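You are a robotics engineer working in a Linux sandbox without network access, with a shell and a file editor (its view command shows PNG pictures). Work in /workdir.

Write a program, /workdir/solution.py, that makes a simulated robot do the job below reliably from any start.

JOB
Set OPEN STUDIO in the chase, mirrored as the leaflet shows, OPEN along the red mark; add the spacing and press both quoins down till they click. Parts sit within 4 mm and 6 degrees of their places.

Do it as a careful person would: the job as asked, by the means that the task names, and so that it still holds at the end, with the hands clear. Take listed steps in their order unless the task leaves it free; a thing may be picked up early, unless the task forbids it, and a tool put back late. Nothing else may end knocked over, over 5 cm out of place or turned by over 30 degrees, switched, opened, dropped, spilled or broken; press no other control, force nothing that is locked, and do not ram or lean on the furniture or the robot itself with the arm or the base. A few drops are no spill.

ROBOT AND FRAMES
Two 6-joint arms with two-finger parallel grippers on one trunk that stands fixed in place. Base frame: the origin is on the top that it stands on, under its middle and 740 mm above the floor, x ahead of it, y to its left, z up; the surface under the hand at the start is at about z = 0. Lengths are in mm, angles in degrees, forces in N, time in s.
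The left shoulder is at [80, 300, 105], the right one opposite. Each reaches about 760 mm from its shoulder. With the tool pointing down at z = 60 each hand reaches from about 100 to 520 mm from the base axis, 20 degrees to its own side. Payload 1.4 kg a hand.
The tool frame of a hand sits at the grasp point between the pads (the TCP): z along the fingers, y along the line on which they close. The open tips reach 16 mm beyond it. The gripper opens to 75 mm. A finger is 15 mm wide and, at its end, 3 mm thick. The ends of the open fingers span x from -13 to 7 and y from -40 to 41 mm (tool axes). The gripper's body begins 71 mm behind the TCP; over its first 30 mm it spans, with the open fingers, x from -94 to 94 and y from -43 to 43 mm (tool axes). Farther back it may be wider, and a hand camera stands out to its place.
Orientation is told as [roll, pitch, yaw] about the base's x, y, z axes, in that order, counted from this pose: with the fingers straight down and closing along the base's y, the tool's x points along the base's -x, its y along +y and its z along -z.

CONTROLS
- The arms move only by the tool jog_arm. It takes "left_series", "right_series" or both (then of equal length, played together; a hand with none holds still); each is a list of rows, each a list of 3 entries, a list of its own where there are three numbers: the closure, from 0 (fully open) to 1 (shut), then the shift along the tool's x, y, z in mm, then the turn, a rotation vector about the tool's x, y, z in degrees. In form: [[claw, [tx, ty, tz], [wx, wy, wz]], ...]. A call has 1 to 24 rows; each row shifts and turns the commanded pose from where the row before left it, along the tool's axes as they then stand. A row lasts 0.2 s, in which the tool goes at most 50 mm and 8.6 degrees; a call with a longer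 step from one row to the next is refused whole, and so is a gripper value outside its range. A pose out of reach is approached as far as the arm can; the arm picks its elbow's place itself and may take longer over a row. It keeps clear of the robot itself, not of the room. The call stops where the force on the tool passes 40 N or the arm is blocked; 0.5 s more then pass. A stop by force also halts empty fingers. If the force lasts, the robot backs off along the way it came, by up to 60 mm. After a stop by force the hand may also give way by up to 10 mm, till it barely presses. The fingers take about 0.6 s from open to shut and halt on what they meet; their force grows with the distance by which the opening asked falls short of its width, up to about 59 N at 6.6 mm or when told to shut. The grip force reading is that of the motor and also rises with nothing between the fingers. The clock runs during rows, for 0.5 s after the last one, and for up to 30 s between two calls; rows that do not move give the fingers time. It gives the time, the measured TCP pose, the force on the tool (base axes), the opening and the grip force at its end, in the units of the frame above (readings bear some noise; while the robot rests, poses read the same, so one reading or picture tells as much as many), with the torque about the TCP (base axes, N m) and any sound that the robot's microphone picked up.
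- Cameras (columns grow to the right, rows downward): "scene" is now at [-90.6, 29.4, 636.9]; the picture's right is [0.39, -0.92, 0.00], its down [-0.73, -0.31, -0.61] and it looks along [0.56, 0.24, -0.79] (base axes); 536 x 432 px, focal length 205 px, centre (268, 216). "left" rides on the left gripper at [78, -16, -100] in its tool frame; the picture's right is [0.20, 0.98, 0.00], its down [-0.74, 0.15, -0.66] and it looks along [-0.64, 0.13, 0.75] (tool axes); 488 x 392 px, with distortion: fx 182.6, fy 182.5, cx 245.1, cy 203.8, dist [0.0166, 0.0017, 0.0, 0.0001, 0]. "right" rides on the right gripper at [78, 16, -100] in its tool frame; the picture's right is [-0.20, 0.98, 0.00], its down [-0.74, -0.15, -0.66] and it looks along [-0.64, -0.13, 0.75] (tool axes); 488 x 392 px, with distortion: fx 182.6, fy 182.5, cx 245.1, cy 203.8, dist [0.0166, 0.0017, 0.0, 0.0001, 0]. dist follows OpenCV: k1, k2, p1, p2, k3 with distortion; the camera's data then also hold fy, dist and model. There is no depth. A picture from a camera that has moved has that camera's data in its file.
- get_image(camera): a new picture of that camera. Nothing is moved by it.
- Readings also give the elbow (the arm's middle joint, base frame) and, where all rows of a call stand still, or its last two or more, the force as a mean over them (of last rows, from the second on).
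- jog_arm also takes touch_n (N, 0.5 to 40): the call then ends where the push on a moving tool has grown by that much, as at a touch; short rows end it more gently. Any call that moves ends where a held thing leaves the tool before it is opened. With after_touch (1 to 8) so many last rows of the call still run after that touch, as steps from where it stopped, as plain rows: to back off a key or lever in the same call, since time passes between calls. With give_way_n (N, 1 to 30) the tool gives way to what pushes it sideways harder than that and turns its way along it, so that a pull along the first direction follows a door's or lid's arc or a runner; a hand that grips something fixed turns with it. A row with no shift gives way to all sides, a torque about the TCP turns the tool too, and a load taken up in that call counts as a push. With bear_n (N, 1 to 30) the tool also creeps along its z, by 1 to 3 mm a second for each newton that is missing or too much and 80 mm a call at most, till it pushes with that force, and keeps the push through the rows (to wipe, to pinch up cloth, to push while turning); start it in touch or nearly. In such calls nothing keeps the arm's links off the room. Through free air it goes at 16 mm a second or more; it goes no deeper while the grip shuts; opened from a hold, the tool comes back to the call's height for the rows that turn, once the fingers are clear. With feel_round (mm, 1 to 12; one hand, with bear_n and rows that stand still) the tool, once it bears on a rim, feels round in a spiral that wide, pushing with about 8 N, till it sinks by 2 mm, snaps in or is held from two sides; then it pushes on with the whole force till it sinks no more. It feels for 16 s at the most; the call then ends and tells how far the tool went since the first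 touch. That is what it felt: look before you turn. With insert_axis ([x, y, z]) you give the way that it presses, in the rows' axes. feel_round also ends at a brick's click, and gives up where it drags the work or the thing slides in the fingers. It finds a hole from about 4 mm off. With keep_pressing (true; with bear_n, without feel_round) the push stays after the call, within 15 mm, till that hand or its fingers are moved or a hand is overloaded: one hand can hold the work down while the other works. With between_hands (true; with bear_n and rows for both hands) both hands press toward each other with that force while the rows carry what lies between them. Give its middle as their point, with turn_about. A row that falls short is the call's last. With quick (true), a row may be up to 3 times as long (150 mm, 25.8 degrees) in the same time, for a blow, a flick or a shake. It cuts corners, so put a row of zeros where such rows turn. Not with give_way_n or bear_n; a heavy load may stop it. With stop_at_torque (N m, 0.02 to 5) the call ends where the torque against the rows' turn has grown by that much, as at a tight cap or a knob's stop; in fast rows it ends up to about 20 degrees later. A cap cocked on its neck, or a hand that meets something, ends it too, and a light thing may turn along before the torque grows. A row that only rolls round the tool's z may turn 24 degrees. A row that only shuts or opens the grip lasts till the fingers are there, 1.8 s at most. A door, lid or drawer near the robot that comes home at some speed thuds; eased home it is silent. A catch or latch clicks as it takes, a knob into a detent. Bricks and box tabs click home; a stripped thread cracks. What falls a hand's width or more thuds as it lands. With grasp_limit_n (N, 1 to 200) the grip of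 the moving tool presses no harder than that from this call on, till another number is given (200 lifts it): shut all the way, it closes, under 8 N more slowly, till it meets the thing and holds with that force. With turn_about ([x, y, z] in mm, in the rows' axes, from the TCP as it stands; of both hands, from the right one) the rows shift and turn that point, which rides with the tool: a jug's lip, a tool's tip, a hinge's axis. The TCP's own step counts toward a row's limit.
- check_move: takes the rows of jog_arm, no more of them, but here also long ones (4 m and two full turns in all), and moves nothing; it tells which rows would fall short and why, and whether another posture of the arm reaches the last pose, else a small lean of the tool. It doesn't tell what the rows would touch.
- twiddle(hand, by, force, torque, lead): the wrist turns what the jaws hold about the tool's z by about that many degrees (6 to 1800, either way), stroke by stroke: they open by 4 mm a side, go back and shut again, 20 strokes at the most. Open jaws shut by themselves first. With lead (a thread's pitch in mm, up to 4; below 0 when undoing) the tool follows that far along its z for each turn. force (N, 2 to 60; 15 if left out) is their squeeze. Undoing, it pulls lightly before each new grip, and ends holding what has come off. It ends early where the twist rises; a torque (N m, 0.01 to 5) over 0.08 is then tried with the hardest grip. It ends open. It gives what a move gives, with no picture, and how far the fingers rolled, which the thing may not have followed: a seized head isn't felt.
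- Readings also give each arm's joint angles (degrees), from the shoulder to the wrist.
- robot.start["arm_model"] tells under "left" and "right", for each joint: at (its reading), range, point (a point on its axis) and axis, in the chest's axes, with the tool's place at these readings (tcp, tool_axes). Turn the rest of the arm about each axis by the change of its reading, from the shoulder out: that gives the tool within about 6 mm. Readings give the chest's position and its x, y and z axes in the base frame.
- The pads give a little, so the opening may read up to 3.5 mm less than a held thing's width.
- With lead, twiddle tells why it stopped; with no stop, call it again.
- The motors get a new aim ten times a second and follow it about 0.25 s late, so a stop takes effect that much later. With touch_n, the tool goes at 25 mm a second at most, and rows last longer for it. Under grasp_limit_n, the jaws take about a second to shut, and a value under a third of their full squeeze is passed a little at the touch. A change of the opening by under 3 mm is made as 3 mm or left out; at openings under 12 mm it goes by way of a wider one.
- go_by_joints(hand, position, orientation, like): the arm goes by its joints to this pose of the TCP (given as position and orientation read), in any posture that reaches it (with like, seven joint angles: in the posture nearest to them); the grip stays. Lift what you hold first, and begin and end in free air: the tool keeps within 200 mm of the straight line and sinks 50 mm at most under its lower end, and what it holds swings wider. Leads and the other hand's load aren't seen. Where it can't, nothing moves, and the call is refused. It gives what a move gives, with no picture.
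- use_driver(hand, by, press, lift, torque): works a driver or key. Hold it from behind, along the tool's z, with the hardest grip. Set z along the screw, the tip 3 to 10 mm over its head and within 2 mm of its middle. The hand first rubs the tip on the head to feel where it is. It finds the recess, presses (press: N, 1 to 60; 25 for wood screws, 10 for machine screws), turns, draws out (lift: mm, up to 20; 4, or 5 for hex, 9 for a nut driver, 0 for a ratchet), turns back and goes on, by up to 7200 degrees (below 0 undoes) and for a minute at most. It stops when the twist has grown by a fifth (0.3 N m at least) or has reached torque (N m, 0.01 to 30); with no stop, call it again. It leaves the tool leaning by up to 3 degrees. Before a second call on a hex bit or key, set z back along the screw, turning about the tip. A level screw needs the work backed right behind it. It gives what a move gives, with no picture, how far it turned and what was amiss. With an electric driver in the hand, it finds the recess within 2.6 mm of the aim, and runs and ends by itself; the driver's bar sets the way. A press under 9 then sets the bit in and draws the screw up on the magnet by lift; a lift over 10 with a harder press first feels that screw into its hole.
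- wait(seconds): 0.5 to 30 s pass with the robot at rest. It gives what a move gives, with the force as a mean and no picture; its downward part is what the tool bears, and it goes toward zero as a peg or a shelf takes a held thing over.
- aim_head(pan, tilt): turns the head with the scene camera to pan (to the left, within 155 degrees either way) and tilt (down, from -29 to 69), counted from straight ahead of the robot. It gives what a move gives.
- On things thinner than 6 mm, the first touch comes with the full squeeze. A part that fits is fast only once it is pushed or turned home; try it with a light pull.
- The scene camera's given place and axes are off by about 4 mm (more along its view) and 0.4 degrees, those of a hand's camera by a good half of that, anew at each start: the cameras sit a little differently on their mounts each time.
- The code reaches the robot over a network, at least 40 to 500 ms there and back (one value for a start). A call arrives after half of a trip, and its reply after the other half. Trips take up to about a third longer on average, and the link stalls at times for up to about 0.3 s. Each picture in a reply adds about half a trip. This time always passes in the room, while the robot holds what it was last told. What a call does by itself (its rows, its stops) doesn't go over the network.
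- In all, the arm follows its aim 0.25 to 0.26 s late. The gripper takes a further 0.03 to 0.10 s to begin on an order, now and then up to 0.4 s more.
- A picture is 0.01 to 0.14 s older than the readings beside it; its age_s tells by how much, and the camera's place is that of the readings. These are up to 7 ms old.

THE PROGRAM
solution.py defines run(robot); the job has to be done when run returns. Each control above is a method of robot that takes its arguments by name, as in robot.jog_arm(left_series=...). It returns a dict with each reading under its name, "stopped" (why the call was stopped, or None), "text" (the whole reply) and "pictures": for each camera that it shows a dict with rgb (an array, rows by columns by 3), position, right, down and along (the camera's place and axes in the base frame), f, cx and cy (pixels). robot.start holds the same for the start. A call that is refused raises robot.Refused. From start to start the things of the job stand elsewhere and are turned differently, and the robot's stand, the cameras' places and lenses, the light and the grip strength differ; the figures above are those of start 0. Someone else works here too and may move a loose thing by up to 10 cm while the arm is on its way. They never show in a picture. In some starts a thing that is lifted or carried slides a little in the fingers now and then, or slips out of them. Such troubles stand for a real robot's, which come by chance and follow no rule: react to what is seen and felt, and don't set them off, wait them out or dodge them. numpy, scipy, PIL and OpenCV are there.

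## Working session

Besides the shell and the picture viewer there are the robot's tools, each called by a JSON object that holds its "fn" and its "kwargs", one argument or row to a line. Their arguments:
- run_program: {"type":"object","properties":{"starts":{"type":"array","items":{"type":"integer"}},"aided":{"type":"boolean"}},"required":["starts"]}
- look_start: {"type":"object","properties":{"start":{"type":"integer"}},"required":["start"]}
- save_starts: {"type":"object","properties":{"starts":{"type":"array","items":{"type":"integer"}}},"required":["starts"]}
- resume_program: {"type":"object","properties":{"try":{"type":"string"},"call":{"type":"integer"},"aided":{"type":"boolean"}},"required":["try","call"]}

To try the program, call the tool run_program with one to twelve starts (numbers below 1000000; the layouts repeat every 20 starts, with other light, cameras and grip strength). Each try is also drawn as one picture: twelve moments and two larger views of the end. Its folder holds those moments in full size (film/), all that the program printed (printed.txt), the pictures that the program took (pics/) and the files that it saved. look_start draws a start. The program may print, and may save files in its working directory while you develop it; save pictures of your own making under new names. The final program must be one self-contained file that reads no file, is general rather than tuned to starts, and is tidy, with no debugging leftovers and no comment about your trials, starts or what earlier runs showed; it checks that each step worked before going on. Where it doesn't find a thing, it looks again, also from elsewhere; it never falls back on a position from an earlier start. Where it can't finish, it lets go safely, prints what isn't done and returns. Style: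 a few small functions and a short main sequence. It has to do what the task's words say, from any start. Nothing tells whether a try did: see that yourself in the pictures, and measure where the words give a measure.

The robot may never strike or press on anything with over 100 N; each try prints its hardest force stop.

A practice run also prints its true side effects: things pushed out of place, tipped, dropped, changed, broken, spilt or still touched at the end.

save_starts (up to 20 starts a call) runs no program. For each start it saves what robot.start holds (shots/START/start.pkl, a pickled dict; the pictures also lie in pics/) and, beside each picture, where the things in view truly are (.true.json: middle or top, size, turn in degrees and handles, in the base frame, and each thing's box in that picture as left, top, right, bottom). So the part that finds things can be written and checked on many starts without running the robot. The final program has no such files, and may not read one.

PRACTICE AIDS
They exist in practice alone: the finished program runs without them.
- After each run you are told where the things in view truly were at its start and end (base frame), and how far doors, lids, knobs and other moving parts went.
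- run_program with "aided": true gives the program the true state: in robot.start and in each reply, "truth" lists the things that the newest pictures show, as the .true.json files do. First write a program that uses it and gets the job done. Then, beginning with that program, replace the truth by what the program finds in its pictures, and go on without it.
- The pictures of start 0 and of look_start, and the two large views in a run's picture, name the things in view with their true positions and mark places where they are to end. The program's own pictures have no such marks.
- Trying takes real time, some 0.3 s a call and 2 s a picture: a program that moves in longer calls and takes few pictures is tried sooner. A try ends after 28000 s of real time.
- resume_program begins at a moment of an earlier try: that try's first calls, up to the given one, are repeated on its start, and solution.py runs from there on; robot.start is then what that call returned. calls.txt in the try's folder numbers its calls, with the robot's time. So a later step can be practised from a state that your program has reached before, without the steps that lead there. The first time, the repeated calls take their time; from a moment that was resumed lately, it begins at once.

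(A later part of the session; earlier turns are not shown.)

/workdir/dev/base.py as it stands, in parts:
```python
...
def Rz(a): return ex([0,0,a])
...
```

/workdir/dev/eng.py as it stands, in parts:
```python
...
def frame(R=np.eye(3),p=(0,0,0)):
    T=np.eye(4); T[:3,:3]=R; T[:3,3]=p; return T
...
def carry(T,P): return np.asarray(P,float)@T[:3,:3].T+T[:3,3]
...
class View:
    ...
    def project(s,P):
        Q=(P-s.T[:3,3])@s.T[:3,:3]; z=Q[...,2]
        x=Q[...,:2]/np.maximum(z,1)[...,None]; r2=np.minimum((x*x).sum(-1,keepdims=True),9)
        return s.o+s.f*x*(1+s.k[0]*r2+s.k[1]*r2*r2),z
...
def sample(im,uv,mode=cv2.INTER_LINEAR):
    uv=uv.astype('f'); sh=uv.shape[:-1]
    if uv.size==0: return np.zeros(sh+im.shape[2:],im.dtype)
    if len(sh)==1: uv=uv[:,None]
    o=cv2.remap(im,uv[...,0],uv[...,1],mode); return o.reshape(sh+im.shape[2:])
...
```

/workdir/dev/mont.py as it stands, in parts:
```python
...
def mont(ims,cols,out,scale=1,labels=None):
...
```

```bash
cd /workdir; cat dev/eng.py; cat dev/e2.py; cat dev/mont.py dev/cam.py
```

```text
exec(open('/workdir/dev/base.py').read())
def frame(R=np.eye(3),p=(0,0,0)):
    T=np.eye(4); T[:3,:3]=R; T[:3,3]=p; return T
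def inv(T): return frame(T[:3,:3].T,-T[:3,:3].T@T[:3,3])
def carry(T,P): return np.asarray(P,float)@T[:3,:3].T+T[:3,3]
def twist(d): return frame(ex(d[3:]),d[:3])
def untwist(T): return np.r_[T[:3,3],rv(T[:3,:3])]
def camT(c): return frame(Rot.from_matrix(np.array([c['right'],c['down'],c['along']]).T).as_matrix(),c['position'])
def tcpT(r,h='left'): p,R=pose(r,h); return frame(R,p)
FINGER=np.array([[13,-1,11],[13,3,11],[-2,-1,15],[-2,4,14],[14,-1,-60],[16,24,-67],[14,22,-55],[-50,0,-70],[-50,24,-70]],float)
class View:
    def __init__(s,c,T=None,tool=None,opening=None):
        s.c=c; s.T=camT(c) if T is None else T
        s.f=np.array([c['f'],c.get('fy',c['f'])]); s.o=np.array([c['cx'],c['cy']]); s.k=c.get('dist',[0,0])[:2]
        s.rgb=c['rgb']; s.im=cv2.GaussianBlur(c['rgb'].astype('f'),(0,0),0.5)
        s.free=np.zeros(s.im.shape[:2],np.uint8); s.free[2:-2,2:-2]=1
        if tool is not None:
            m=np.zeros_like(s.free)
            for sd in (-1,1):
                uv,_=s.project(carry(tool,(FINGER+[0,opening/2,0])*[1,sd,1]))
                cv2.fillConvexPoly(m,cv2.convexHull(uv.round().astype(np.int32)),1)
            m[272:]=1
            s.free&=1-cv2.dilate(m,np.ones((7,7),np.uint8))
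    def project(s,P):
        Q=(P-s.T[:3,3])@s.T[:3,:3]; z=Q[...,2]
        x=Q[...,:2]/np.maximum(z,1)[...,None]; r2=np.minimum((x*x).sum(-1,keepdims=True),9)
        return s.o+s.f*x*(1+s.k[0]*r2+s.k[1]*r2*r2),z
    def rays(s,uv):
        x=d=(np.asarray(uv,float)-s.o)/s.f
        for _ in range(4): r2=(x*x).sum(-1,keepdims=True); x=d/(1+s.k[0]*r2+s.k[1]*r2*r2)
        return np.concatenate([x,np.ones_like(x[...,:1])],-1)@s.T[:3,:3].T
def sample(im,uv,mode=cv2.INTER_LINEAR):
    uv=uv.astype('f'); sh=uv.shape[:-1]
    if uv.size==0: return np.zeros(sh+im.shape[2:],im.dtype)
    if len(sh)==1: uv=uv[:,None]
    o=cv2.remap(im,uv[...,0],uv[...,1],mode); return o.reshape(sh+im.shape[2:])
def outline(pts,z=None,step=2.0,closed=True):
    pts=np.asarray(pts,float); out=[]
    if pts.shape[1]==2: pts=np.c_[pts,np.full(len(pts),z)]
    for a,b in zip(pts,np.roll(pts,-1,0)[:None if closed else -1]):
        L=np.linalg.norm(b-a); n=max(1,int(round(L/step))); t=(np.arange(n)+.5)[:,None]/n
        out.append(np.c_[a+t*(b-a),np.tile((b-a)/L,(n,1))])
    return np.vstack(out)
def rect(x0,x1,y0,y1): return [(x0,y0),(x1,y0),(x1,y1),(x0,y1)]
PAINT={'floor':[(215,215,215)]*2,'steel':[(115,115,120),(60,60,65)],'board':[(135,135,135),(80,80,80)],'table':[(160,120,88)]*2,
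 'wood':[(215,165,90),(170,118,55)],'ink':[(70,65,60)]*2,'blank':[(130,92,72),(90,62,45)],'reglet':[(235,200,145),(190,145,85)],
 'blue':[(80,115,180),(45,70,120)],'brass':[(230,195,95),(150,115,35)],'red':[(225,75,70)]*2}
class Shape:
    def __init__(s,boxes,edges,marks=(),level=0,ink='ink'):
        s.boxes=[(np.array(lo,float),np.array(hi,float),m) for lo,hi,m in boxes]; s.marks=marks; s.level=level; s.ink=ink
        s.edges=np.vstack([edges]+[outline(m,level) for m in marks])
        s.lo=np.min([b[0] for b in s.boxes],0); s.hi=np.max([b[1] for b in s.boxes],0)
        s.radius=np.linalg.norm(np.maximum(-s.lo,s.hi))+2
        if marks:
            s.mask=np.zeros(((s.hi-s.lo)[[1,0]]*8).astype(int)+3,np.uint8)
            cv2.fillPoly(s.mask,[((np.array(m)-s.lo[:2])*8+1).round().astype(np.int32) for m in marks],1)
def block(size,paint,marks=(),relief=0):
    hi=np.array(size)/2; lo=-hi; top=hi[2]; hi=hi-[0,0,relief]; r=rect(lo[0],hi[0],lo[1],hi[1])
    E=[outline(r,lo[2]),outline(r,hi[2])]+[outline([(x,y,lo[2]),(x,y,hi[2])],closed=False) for x,y in r]
    s=Shape([(lo,hi,paint)],np.vstack(E),marks,top); s.size=np.array(size,float); return s
def chase_model(ix=85,iy=66,fl=2,rx=50,r0=69,r1=79,ox=99,oy=80,top=16):
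    E=np.vstack([outline(rect(-ix,ix,-iy,iy),fl),outline(rect(-ix,ix,-iy,iy),top),outline(rect(-ox,ox,-oy,oy),top)])
    B=[((-ox,-oy,0),(ox,oy,fl),'floor'),((-ox,-oy,0),(-ix,oy,top),'steel'),((ix,-oy,0),(ox,oy,top),'steel'),((-ox,-oy,0),(ox,-iy,top),'steel'),((-ox,iy,0),(ox,oy,top),'steel')]
    B[0]=((-ix,-iy,0),(ix,iy,fl),'floor')
    return Shape(B,E,[rect(-rx,rx,r0,r1)],top+.3,'red')
def cast(eye,D,scene):
    """Depth, colour and face number seen along the rays D."""
    depth=np.full(len(D),1e9,'f'); colour=np.zeros((len(D),3),'f'); face=np.full(len(D),-1); n=0
    U=D/np.linalg.norm(D,axis=1,keepdims=True)
    for shape,T in scene:
        c=T[:3,3]-eye; n+=100
        near=np.flatnonzero(U@c>np.sqrt(c@c-shape.radius**2)) if c@c>shape.radius**2 else np.arange(len(D))
        if not len(near): continue
        a=-c@T[:3,:3]; d=(T[:3,:3].T@D[near].T).astype('f'); d[d==0]=1e-9
        for j,(lo,hi,paint) in enumerate(shape.boxes):
            t0,t1=(lo-a).astype('f')[:,None]/d,(hi-a).astype('f')[:,None]/d
            tn=np.minimum(t0,t1); t=tn.max(0)
            hit=(t<np.maximum(t0,t1).min(0))&(t>0)&(t<depth[near])
            ax=tn[:,hit].argmax(0); i=near[hit]
            top,side=np.array(PAINT[paint],'f')
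            depth[i]=t[hit]; colour[i]=(side+np.abs(T[2,:3,None])*(top-side))[ax]; face[i]=n+3*j+ax
        if shape.marks:
            t=(shape.level-a[2])/d[2]; xy=((a[:2,None]+t*d[:2]).T-shape.lo[:2])*8+1.5
            xy=np.clip(xy,0,np.array(shape.mask.shape[::-1])-1).astype(int)
            hit=(shape.mask[xy[:,1],xy[:,0]]>0)&(t>0)&(t<depth[near]+.01)&(a[2]>shape.level); i=near[hit]
            depth[i]=t[hit]; colour[i]=PAINT[shape.ink][0]; face[i]=n+99
    return depth,colour,face
STEP=.5; HALF=5
def profiles(v,shape,T,scene,every=1):
    """Visible edge points of a shape and the colour steps expected across them."""
    E=shape.edges[::every]; P=carry(T,E[:,:3]); uv,z=v.project(P); eye=v.T[:3,3]; scene=[(shape,T)]+list(scene)
    ok=(z>20)&(sample(v.free,uv,cv2.INTER_NEAREST)>0)
    D=P[ok]-eye; L=np.linalg.norm(D,axis=1)
    ok[ok]=cast(eye,D/L[:,None],scene)[0]>L-1.0
    E=E[ok]
    uv,n,px,_=geometry(v,E,T)
    offs=(np.arange(-HALF-4,HALF+4)+.5)*STEP
    _,col,face=cast(eye,v.rays(uv[:,None]+n[:,None]*offs[:,None]).reshape(-1,3),scene)
    return E,col.reshape(len(E),len(offs),3),face.reshape(len(E),len(offs))
def geometry(v,E,T):
    P=carry(T,E[:,:3]); uv,_=v.project(P)
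    M=(v.project(P[:,None]+.1*T[:3,:3].T)[0]-uv[:,None])*10
    t=np.einsum('nk,nkj->nj',E[:,3:6],M); px=np.linalg.norm(t,axis=1)+1e-9
    n=np.c_[t[:,1],-t[:,0]]/px[:,None]; G=np.einsum('nkj,nj->nk',M,n)
    return uv,n,px,np.c_[G,np.radians(np.cross(E[:,:3],G))]
from scipy.ndimage import gaussian_filter1d
from numpy.lib.stride_tricks import sliding_window_view
def steps(col):
    col=gaussian_filter1d(col,.95/STEP,axis=1,mode='nearest')[:,3:-3]
    return np.diff(col,axis=1)/(col.mean((1,2),keepdims=True)+20)/STEP
WIN=np.exp(-.5*(np.arange(-HALF,HALF+1)/3.5)**2).astype('f')
NOISE=.012
def likeness(v,uv,n,A,reach):
    """How well the picture matches the expected steps at each shift across the edge."""
    k=int(round(reach/STEP)); offs=(np.arange(-HALF-1-k,HALF+1+k)+.5)*STEP
    pts=uv[:,None]+n[:,None]*offs[:,None]; col=sample(v.im,pts)
    mean=sliding_window_view(col.mean(2),2*HALF+2,axis=1).mean(-1)+20
    B=np.diff(col,axis=1)/STEP
    ab=np.einsum('ndct,ntc->nd',sliding_window_view(B,2*HALF+1,axis=1),A*WIN[:,None])/mean
    bb=sliding_window_view((B*B).sum(2),2*HALF+1,axis=1)@WIN/mean**2
    aa=((A*A).sum(2)@WIN)[:,None]
    ok=sample(v.free,pts[:,HALF:-HALF-1],cv2.INTER_NEAREST)>0
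    return 2*ab/(aa+bb+NOISE)*ok,np.arange(-k,k+1)*STEP,aa[:,0]/(aa[:,0]+NOISE)
def fit(views,shape,T,scene=(),sigma=(10,10,10,6,6,6),scales=(4,4,3,2,2,1.5,1,1,1),T0=None,redraw=3):
    T0=T if T0 is None else T0; W=np.diag(1/np.square(np.array(sigma,float)))
    for it,sc in enumerate(scales):
        if it%redraw==0:
            prof=[profiles(v,shape,T,scene) for v in views]; prof=[(E,steps(c)) for E,c,f in prof]
        H=np.zeros((6,6)); b=np.zeros(6); res=[]; good=total=0
        for v,(E,A) in zip(views,prof):
            if len(E)<3: continue
            uv,n,px,J=geometry(v,E,T)
            S,offs,clear=likeness(v,uv,n,A,2.5*sc)
            w=np.maximum(S,0)**6*np.exp(-.5*(offs/sc)**2)+1e-9
            d=(w*offs).sum(1)/w.sum(1); st=np.maximum((w*S).sum(1)/w.sum(1),0)
            wt=st**2/(1+(d/(.6*sc))**2)*np.minimum(px,1)
            H+=J.T@(J*wt[:,None]); b+=J.T@(wt*d)*1.2; res.append((E,d,st,wt,uv,n))
            good+=(S[:,len(offs)//2]*np.minimum(px,1)).sum(); total+=(clear*np.minimum(px,1)).sum()
        k=1/(sc*sc)
        T=T@twist(np.linalg.solve(H*k+W,b*k-W@untwist(inv(T0)@T)))
    return T,H,res,good/(total+3)
def draw(v,shape,T,scene=(),z=2,im=None,col=(0,255,0)):
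    if im is None: im=cv2.resize(v.rgb[:,:,::-1],None,fx=z,fy=z,interpolation=cv2.INTER_CUBIC)
    E,_,_=profiles(v,shape,T,scene)
    for p in v.project(carry(T,E[:,:3]))[0]: cv2.circle(im,tuple((((p+.5)*z-.5)*16).round().astype(int).tolist()),6,col,-1,cv2.LINE_AA,4)
    return im
def render(v,scene):
    h,w=v.free.shape; uv=np.stack(np.meshgrid(np.arange(w),np.arange(h)),-1).reshape(-1,2)
    return cast(v.T[:3,3],v.rays(uv),scene)[1].reshape(h,w,3).astype(np.uint8)
def coarse(v,shape,T,scene,rng=30):
    E,c,f=profiles(v,shape,T,scene,2); uv,n,px,J=geometry(v,E,T)
    S,offs,_=likeness(v,uv,n,steps(c),rng); S=cv2.dilate(np.maximum(S,0).astype('f')**2,np.ones((1,9)))
    c=v.T; G=[]; P=carry(T,E[:,:3])
    for k in range(3):
        v.T=c@twist(np.r_[0,0,0,np.eye(3)[k]*.1]); G.append(((v.project(P)[0]-uv)*n).sum(1)*10)
    v.T=c; G=np.array(G)
    g=np.stack(np.meshgrid(*[np.arange(-7,7.1,.7)]*3),-1).reshape(-1,3)
    sc=S[np.arange(len(S))[None],np.clip(((g@G-offs[0])/STEP).round().astype(int),0,len(offs)-1)].sum(1)
    return c@inv(twist(np.r_[0,0,0,g[sc.argmax()]]))@inv(c)@T
BOARD=block((650,265,9),'board'); TABLE=block((3000,3000,10),'table'); TABLE.edges=None
BT=frame(Rz(-135),(361,177,4.5)); ROOM=[(BOARD,BT),(TABLE,frame(p=(0,0,-5)))]
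def clear_of_leaflet(p,R):
    pts=np.array([[0,45,16],[0,-45,16],[-95,60,-71],[-95,-60,-71],[95,45,-90],[95,-45,-90],[-100,0,-240]])@R.T+p
    s=(pts[:,:2]-[630,207])@np.array([.707,-.707])-.42*pts[:,2]
    return s.max()<-25 and pts[:,2].min()>52
def run(robot):
    r=robot.start; log=[r]; truth={}
    rng=np.random.default_rng(int(abs(r['pictures']['scene']['f'])*10))
    cmd=list(pose(r,'left'))
    def go(p,R,claw=0,pic=True):
        p=np.array(p,float)
        q1=ik('left',p,R); q0=ik('left',*cmd)
        if not feasible(q1,3): return False
        if not all(clear_of_leaflet(*fk('left',q0+(q1-q0)*t)) for t in np.linspace(.1,1,10)): return False
        rows=joint_rows('left',cmd[0],cmd[1],p,R,claw,45,8)+[[claw,[0,0,0],[0,0,0]]]*2
        for i in range(0,len(rows),24):
            r=robot.jog_arm(left_series=rows[i:i+24])
            assert not [k for k in r if 'reach' in k], r['text']
        cmd[:]=[p,R]
        if pic:
            g=robot.get_image(camera='left'); g.update({k:v for k,v in r.items() if k not in g}); g['cmd']=(p,R); log.append(g)
        return True
    def polar(az,rad,z,pitch=0,yaw=0):
        a=np.radians(az); return np.array([60+rad*np.cos(a),300+rad*np.sin(a),z]),Rz(az)@rpy(0,pitch,0)@Rz(-yaw)
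    try:
        go(*polar(60,300,130),pic=False)
        g=robot.get_image(camera='scene'); log.append(g)
        for v in [(40,260,140),(0,230,150),(-40,230,150),(-75,230,140),(-72,360,120),(-45,360,120),(-20,360,120),(5,360,120),(30,360,120),(25,500,110,-18),(10,540,100,-25),(-4,540,100,-25)]:
            go(*polar(*v)) or print(v)
        ch=[t for t in robot.start['truth'] if 'chase' in t['name']][0]['centre']
        n=0
        for k in range(500):
            R=rpy(rng.uniform(-12,12),rng.uniform(-12,12),rng.uniform(-130,90))
            p=np.array([ch[0],ch[1],0])+[rng.uniform(-50,50),rng.uniform(-50,50),rng.uniform(72,120)]-R[:,0]*[1,1,0]*20
            if go(p,R,claw=rng.choice([0,.45,.65,.9])): n+=1
            if n==5: break
        for t in [t for t in robot.start['truth'] if t['tilt']==0 and 'letter' in t['name'] and np.hypot(t['centre'][0]-60,t['centre'][1]-300)<440][:3]:
            for k in range(100):
                az=np.degrees(np.arctan2(t['centre'][1]-300,t['centre'][0]-60))
                R=Rz(az)@rpy(0,-rng.uniform(0,k*.2),0)@Rz(rng.uniform(-90,90))
                if go(np.array(t['centre'])-R@np.array([55,-10,52]),R): break
        T=[t for g in log for t in g['truth'] if (t['tilt']>0 or 'quoin' in t['name'] or 'blank' in t['name']) and 'leaflet' not in t['name']]
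        T=list({(t['name'],round(t['centre'][0]/20),round(t['centre'][1]/20)):t for t in T}.values()); rng.shuffle(T)
        for t in T[:7]:
            for k in range(100):
                az=np.degrees(np.arctan2(t['centre'][1]-300,t['centre'][0]-60))
                R=Rz(az)@rpy(0,-rng.uniform(0,k*.5),0)@Rz(rng.uniform(-90,90))
                p=np.array(t['centre'])-R@np.array([30,0,60])
                if go(p,R,claw=rng.choice([0,.3])): break
    finally:
        pickle.dump(log,open('log.pkl','wb'))
import sys,cv2,numpy as np,glob
def mont(ims,cols,out,scale=1,labels=None):
    ims=[cv2.resize(i,None,fx=scale,fy=scale,interpolation=cv2.INTER_CUBIC) if scale!=1 else i.copy() for i in ims]
    h=max(i.shape[0] for i in ims); w=max(i.shape[1] for i in ims)
    rows=(len(ims)+cols-1)//cols
    M=np.zeros((rows*h,cols*w,3),np.uint8)
    for k,i in enumerate(ims):
        if i.ndim==2: i=np.dstack([i]*3)
        if labels: cv2.putText(i,str(labels[k]),(3,14),0,0.5,(0,0,255),1)
        M[k//cols*h:k//cols*h+i.shape[0],k%cols*w:k%cols*w+i.shape[1]]=i
    cv2.imwrite(out,M)
if __name__=='__main__':
    cols=int(sys.argv[1]); sc=float(sys.argv[2]); fs=sys.argv[3:]
    mont([cv2.imread(f) for f in fs],cols,'/workdir/tmp/m.png',sc,[f.split('/')[-1][:-4] for f in fs])
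import numpy as np, cv2, pickle
def project(c,P):
    P=np.asarray(P,float)-np.array(c['position'])
    z=P@np.array(c['along']); x=P@np.array(c['right'])/z; y=P@np.array(c['down'])/z
    d=c.get('dist',[0]*5); r2=x*x+y*y; k=1+d[0]*r2+d[1]*r2*r2
    return np.stack([c['cx']+c['f']*x*k,c['cy']+c.get('fy',c['f'])*y*k],-1),z
def warp(c,o,a,b,w,h,s):
    u,v=np.meshgrid(np.arange(int(w*s))/s,np.arange(int(h*s))/s)
    uv,z=project(c,np.array(o)+u[...,None]*np.array(a)+v[...,None]*np.array(b))
    uv[z<1]=-10
    return cv2.remap(c['rgb'][:,:,::-1],uv[...,0].astype('f'),uv[...,1].astype('f'),cv2.INTER_CUBIC)
```

View /workdir/start0/pics/000_scene.png

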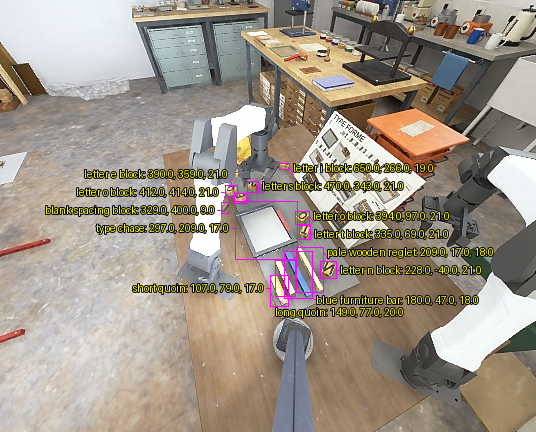

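```bash
cd /workdir; cat > tmp/t.py <<'E'
import pickle,sys,cv2,numpy as np
sys.path.insert(0,'dev')
from mont import mont
L=pickle.load(open('runs/007_start2/log.pkl','rb'))
print(len(L))
ims=[g['pictures']['left']['rgb'][:280,:,::-1] for g in L[2:]]
mont(ims[:12],3,'tmp/m.png',1.2,list(range(2,14)))
mont(ims[12:],4,'tmp/m2.png',1,list(range(14,40)))
T={}
for g in L:
    for t in g['truth']: T[(t['name'],round(t['centre'][0]/20),round(t['centre'][1]/20))]=t
for t in T.values(): print({k:v for k,v in t.items() if k not in('box',)})
E
python tmp/t.py
```

```text
28
{'name': 'type chase', 'centre': [332.0, 205.0, 17.0], 'size': [198.0, 160.0, 16.0], 'yaw': -135.0, 'tilt': 0, 'foot_top_z': [9.0, 25.0]}
{'name': 'blank spacing block', 'centre': [331.0, 444.0, 9.0], 'size': [20.0, 42.0, 18.0], 'yaw': -79.0, 'tilt': 0, 'foot_top_z': [0.0, 18.0]}
{'name': 'letter o block', 'centre': [549.0, 231.0, 21.0], 'size': [30.0, 42.0, 23.0], 'yaw': 30.0, 'tilt': 0, 'foot_top_z': [9.0, 32.0]}
{'name': 'letter p block', 'centre': [598.0, 369.0, 21.0], 'size': [27.0, 42.0, 23.0], 'yaw': 41.0, 'tilt': 0, 'foot_top_z': [9.0, 32.0]}
{'name': 'letter e block', 'centre': [390.0, 390.0, 21.0], 'size': [24.0, 42.0, 23.0], 'yaw': -47.0, 'tilt': 0, 'foot_top_z': [9.0, 32.0]}
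{'name': 'letter n block', 'centre': [206.0, -65.0, 21.0], 'size': [31.0, 42.0, 23.0], 'yaw': -135.0, 'tilt': 0, 'foot_top_z': [9.0, 32.0]}
{'name': 'blank spacing block', 'centre': [451.0, 437.0, 18.0], 'size': [20.0, 42.0, 18.0], 'yaw': -146.0, 'tilt': 0, 'foot_top_z': [9.0, 27.0]}
{'name': 'letter s block', 'centre': [441.0, 308.0, 21.0], 'size': [26.0, 42.0, 23.0], 'yaw': -135.0, 'tilt': 0, 'foot_top_z': [9.0, 32.0]}
{'name': 'letter t block', 'centre': [238.0, -22.0, 21.0], 'size': [25.0, 42.0, 23.0], 'yaw': -120.0, 'tilt': 0, 'foot_top_z': [9.0, 32.0]}
{'name': 'letter u block', 'centre': [668.0, 315.0, 21.0], 'size': [29.0, 42.0, 23.0], 'yaw': 13.0, 'tilt': 0, 'foot_top_z': [9.0, 32.0]}
{'name': 'letter i block', 'centre': [553.0, 363.0, 21.0], 'size': [13.0, 42.0, 23.0], 'yaw': -137.0, 'tilt': 0, 'foot_top_z': [9.0, 32.0]}
{'name': 'letter o block', 'centre': [480.0, 350.0, 21.0], 'size': [30.0, 42.0, 23.0], 'yaw': -131.0, 'tilt': 0, 'foot_top_z': [9.0, 32.0]}
{'name': 'pale wooden reglet', 'centre': [151.0, -114.0, 6.0], 'size': [153.0, 13.0, 18.0], 'yaw': 148.0, 'tilt': 90, 'foot_top_z': [0.0, 13.0]}
{'name': 'blue furniture bar', 'centre': [180.0, 47.0, 18.0], 'size': [153.0, 17.0, 18.0], 'yaw': -135.0, 'tilt': 0, 'foot_top_z': [9.0, 27.0]}
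{'name': 'long quoin', 'centre': [176.0, 98.0, 17.0], 'size': [110.0, 16.0, 21.0], 'yaw': -125.0, 'tilt': 90, 'foot_top_z': [9.0, 25.0]}
{'name': 'short quoin', 'centre': [138.0, 166.0, 13.0], 'size': [16.0, 85.0, 21.0], 'yaw': 88.0, 'tilt': 93, 'foot_top_z': [0.0, 26.0]}
{'name': 'letter d block', 'centre': [565.0, 459.0, 14.0], 'size': [28.0, 42.0, 23.0], 'yaw': -125.0, 'tilt': 90, 'foot_top_z': [0.0, 28.0]}
```

View /workdir/tmp/m.png

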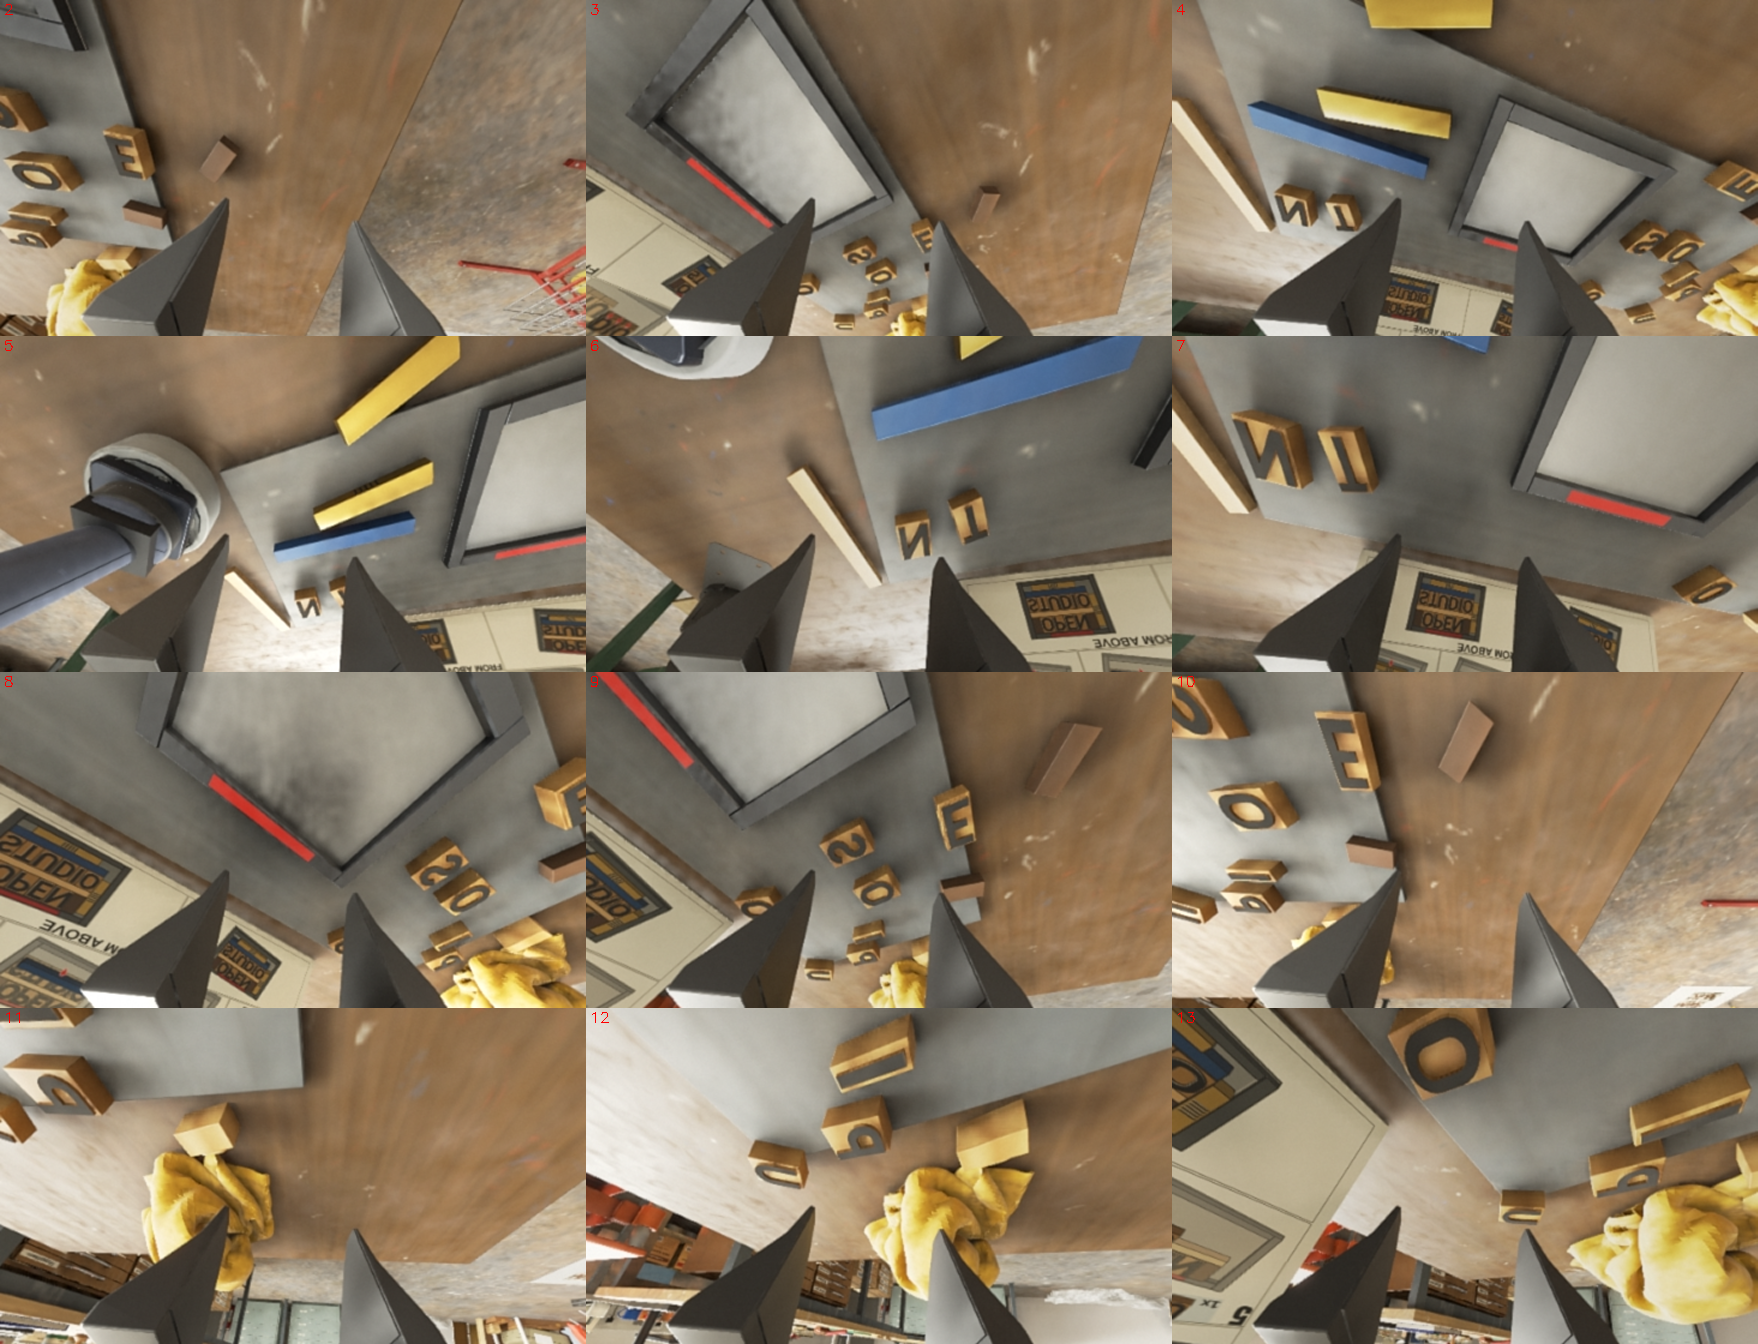

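View /workdir/tmp/m2.png

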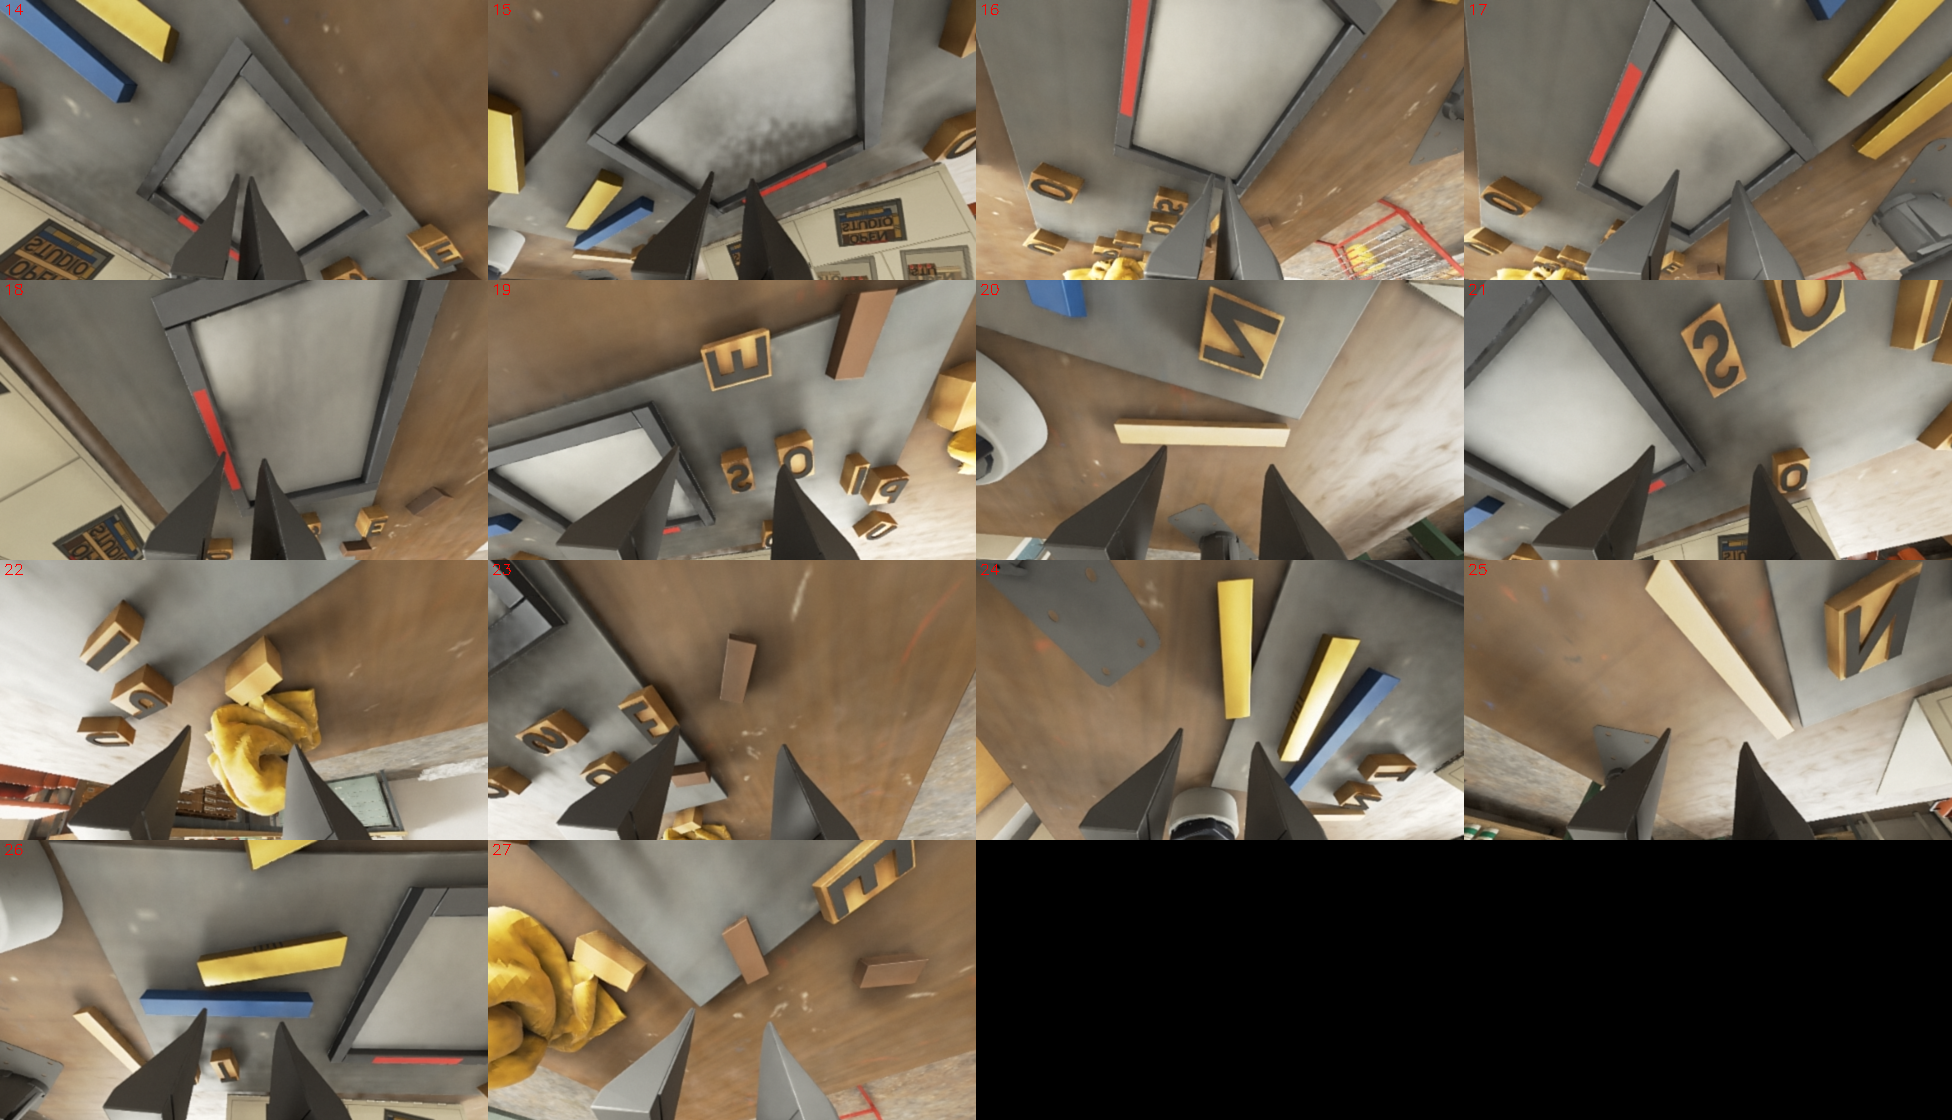

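```bash
cd /workdir; find / \( -name "*.ttf" -o -name "*.otf" \) 2>/dev/null | head; cat > dev/data.py <<'E'
exec(open('/workdir/dev/eng.py').read())
import sys,glob,os
sys.path.insert(0,'/workdir/dev')
from mont import mont
def load(s):
    L=pickle.load(open(f'/workdir/runs/007_start{s}/log.pkl','rb'))
    T={}
    for g in L:
        for t in g['truth']: T[(t['name'],round(t['centre'][0]/20),round(t['centre'][1]/20))]=t
    return L,list(T.values())
STARTS=[0,2,3,4,5,6,7,8,9,11]
E
cat > tmp/t.py <<'E'
exec(open('/workdir/dev/data.py').read())
best={}
for s in STARTS:
    L,T=load(s)
    for g in L[2:]:
        v=View(g['pictures']['left'])
        for t in T:
            if 'letter' in t['name'] and t['tilt']==0:
                c=np.array(t['centre'])+[0,0,11]; uv,z=v.project(c); d=np.linalg.norm(c-v.T[:3,3])
                if z>20 and 40<uv[1]<140 and 60<uv[0]<420:
                    q=(v.T[2,3]-c[2])/d**3
                    M=frame(Rz(t['yaw']),c); u,w=np.meshgrid(np.arange(-40,40,.4),np.arange(40,-40,-.4))
                    best.setdefault(t['name'],[]).append((q,sample(v.rgb[:,:,::-1],v.project(carry(M,np.stack([u,w,0*u],-1)))[0],cv2.INTER_CUBIC)))
ims=[]
for k in range(3):
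  for n in sorted(best): ims.append(sorted(best[n],key=lambda a:-a[0])[k][1])
mont(ims,9,'tmp/m.png')
E
python tmp/t.py
```

```text
(no output)
```

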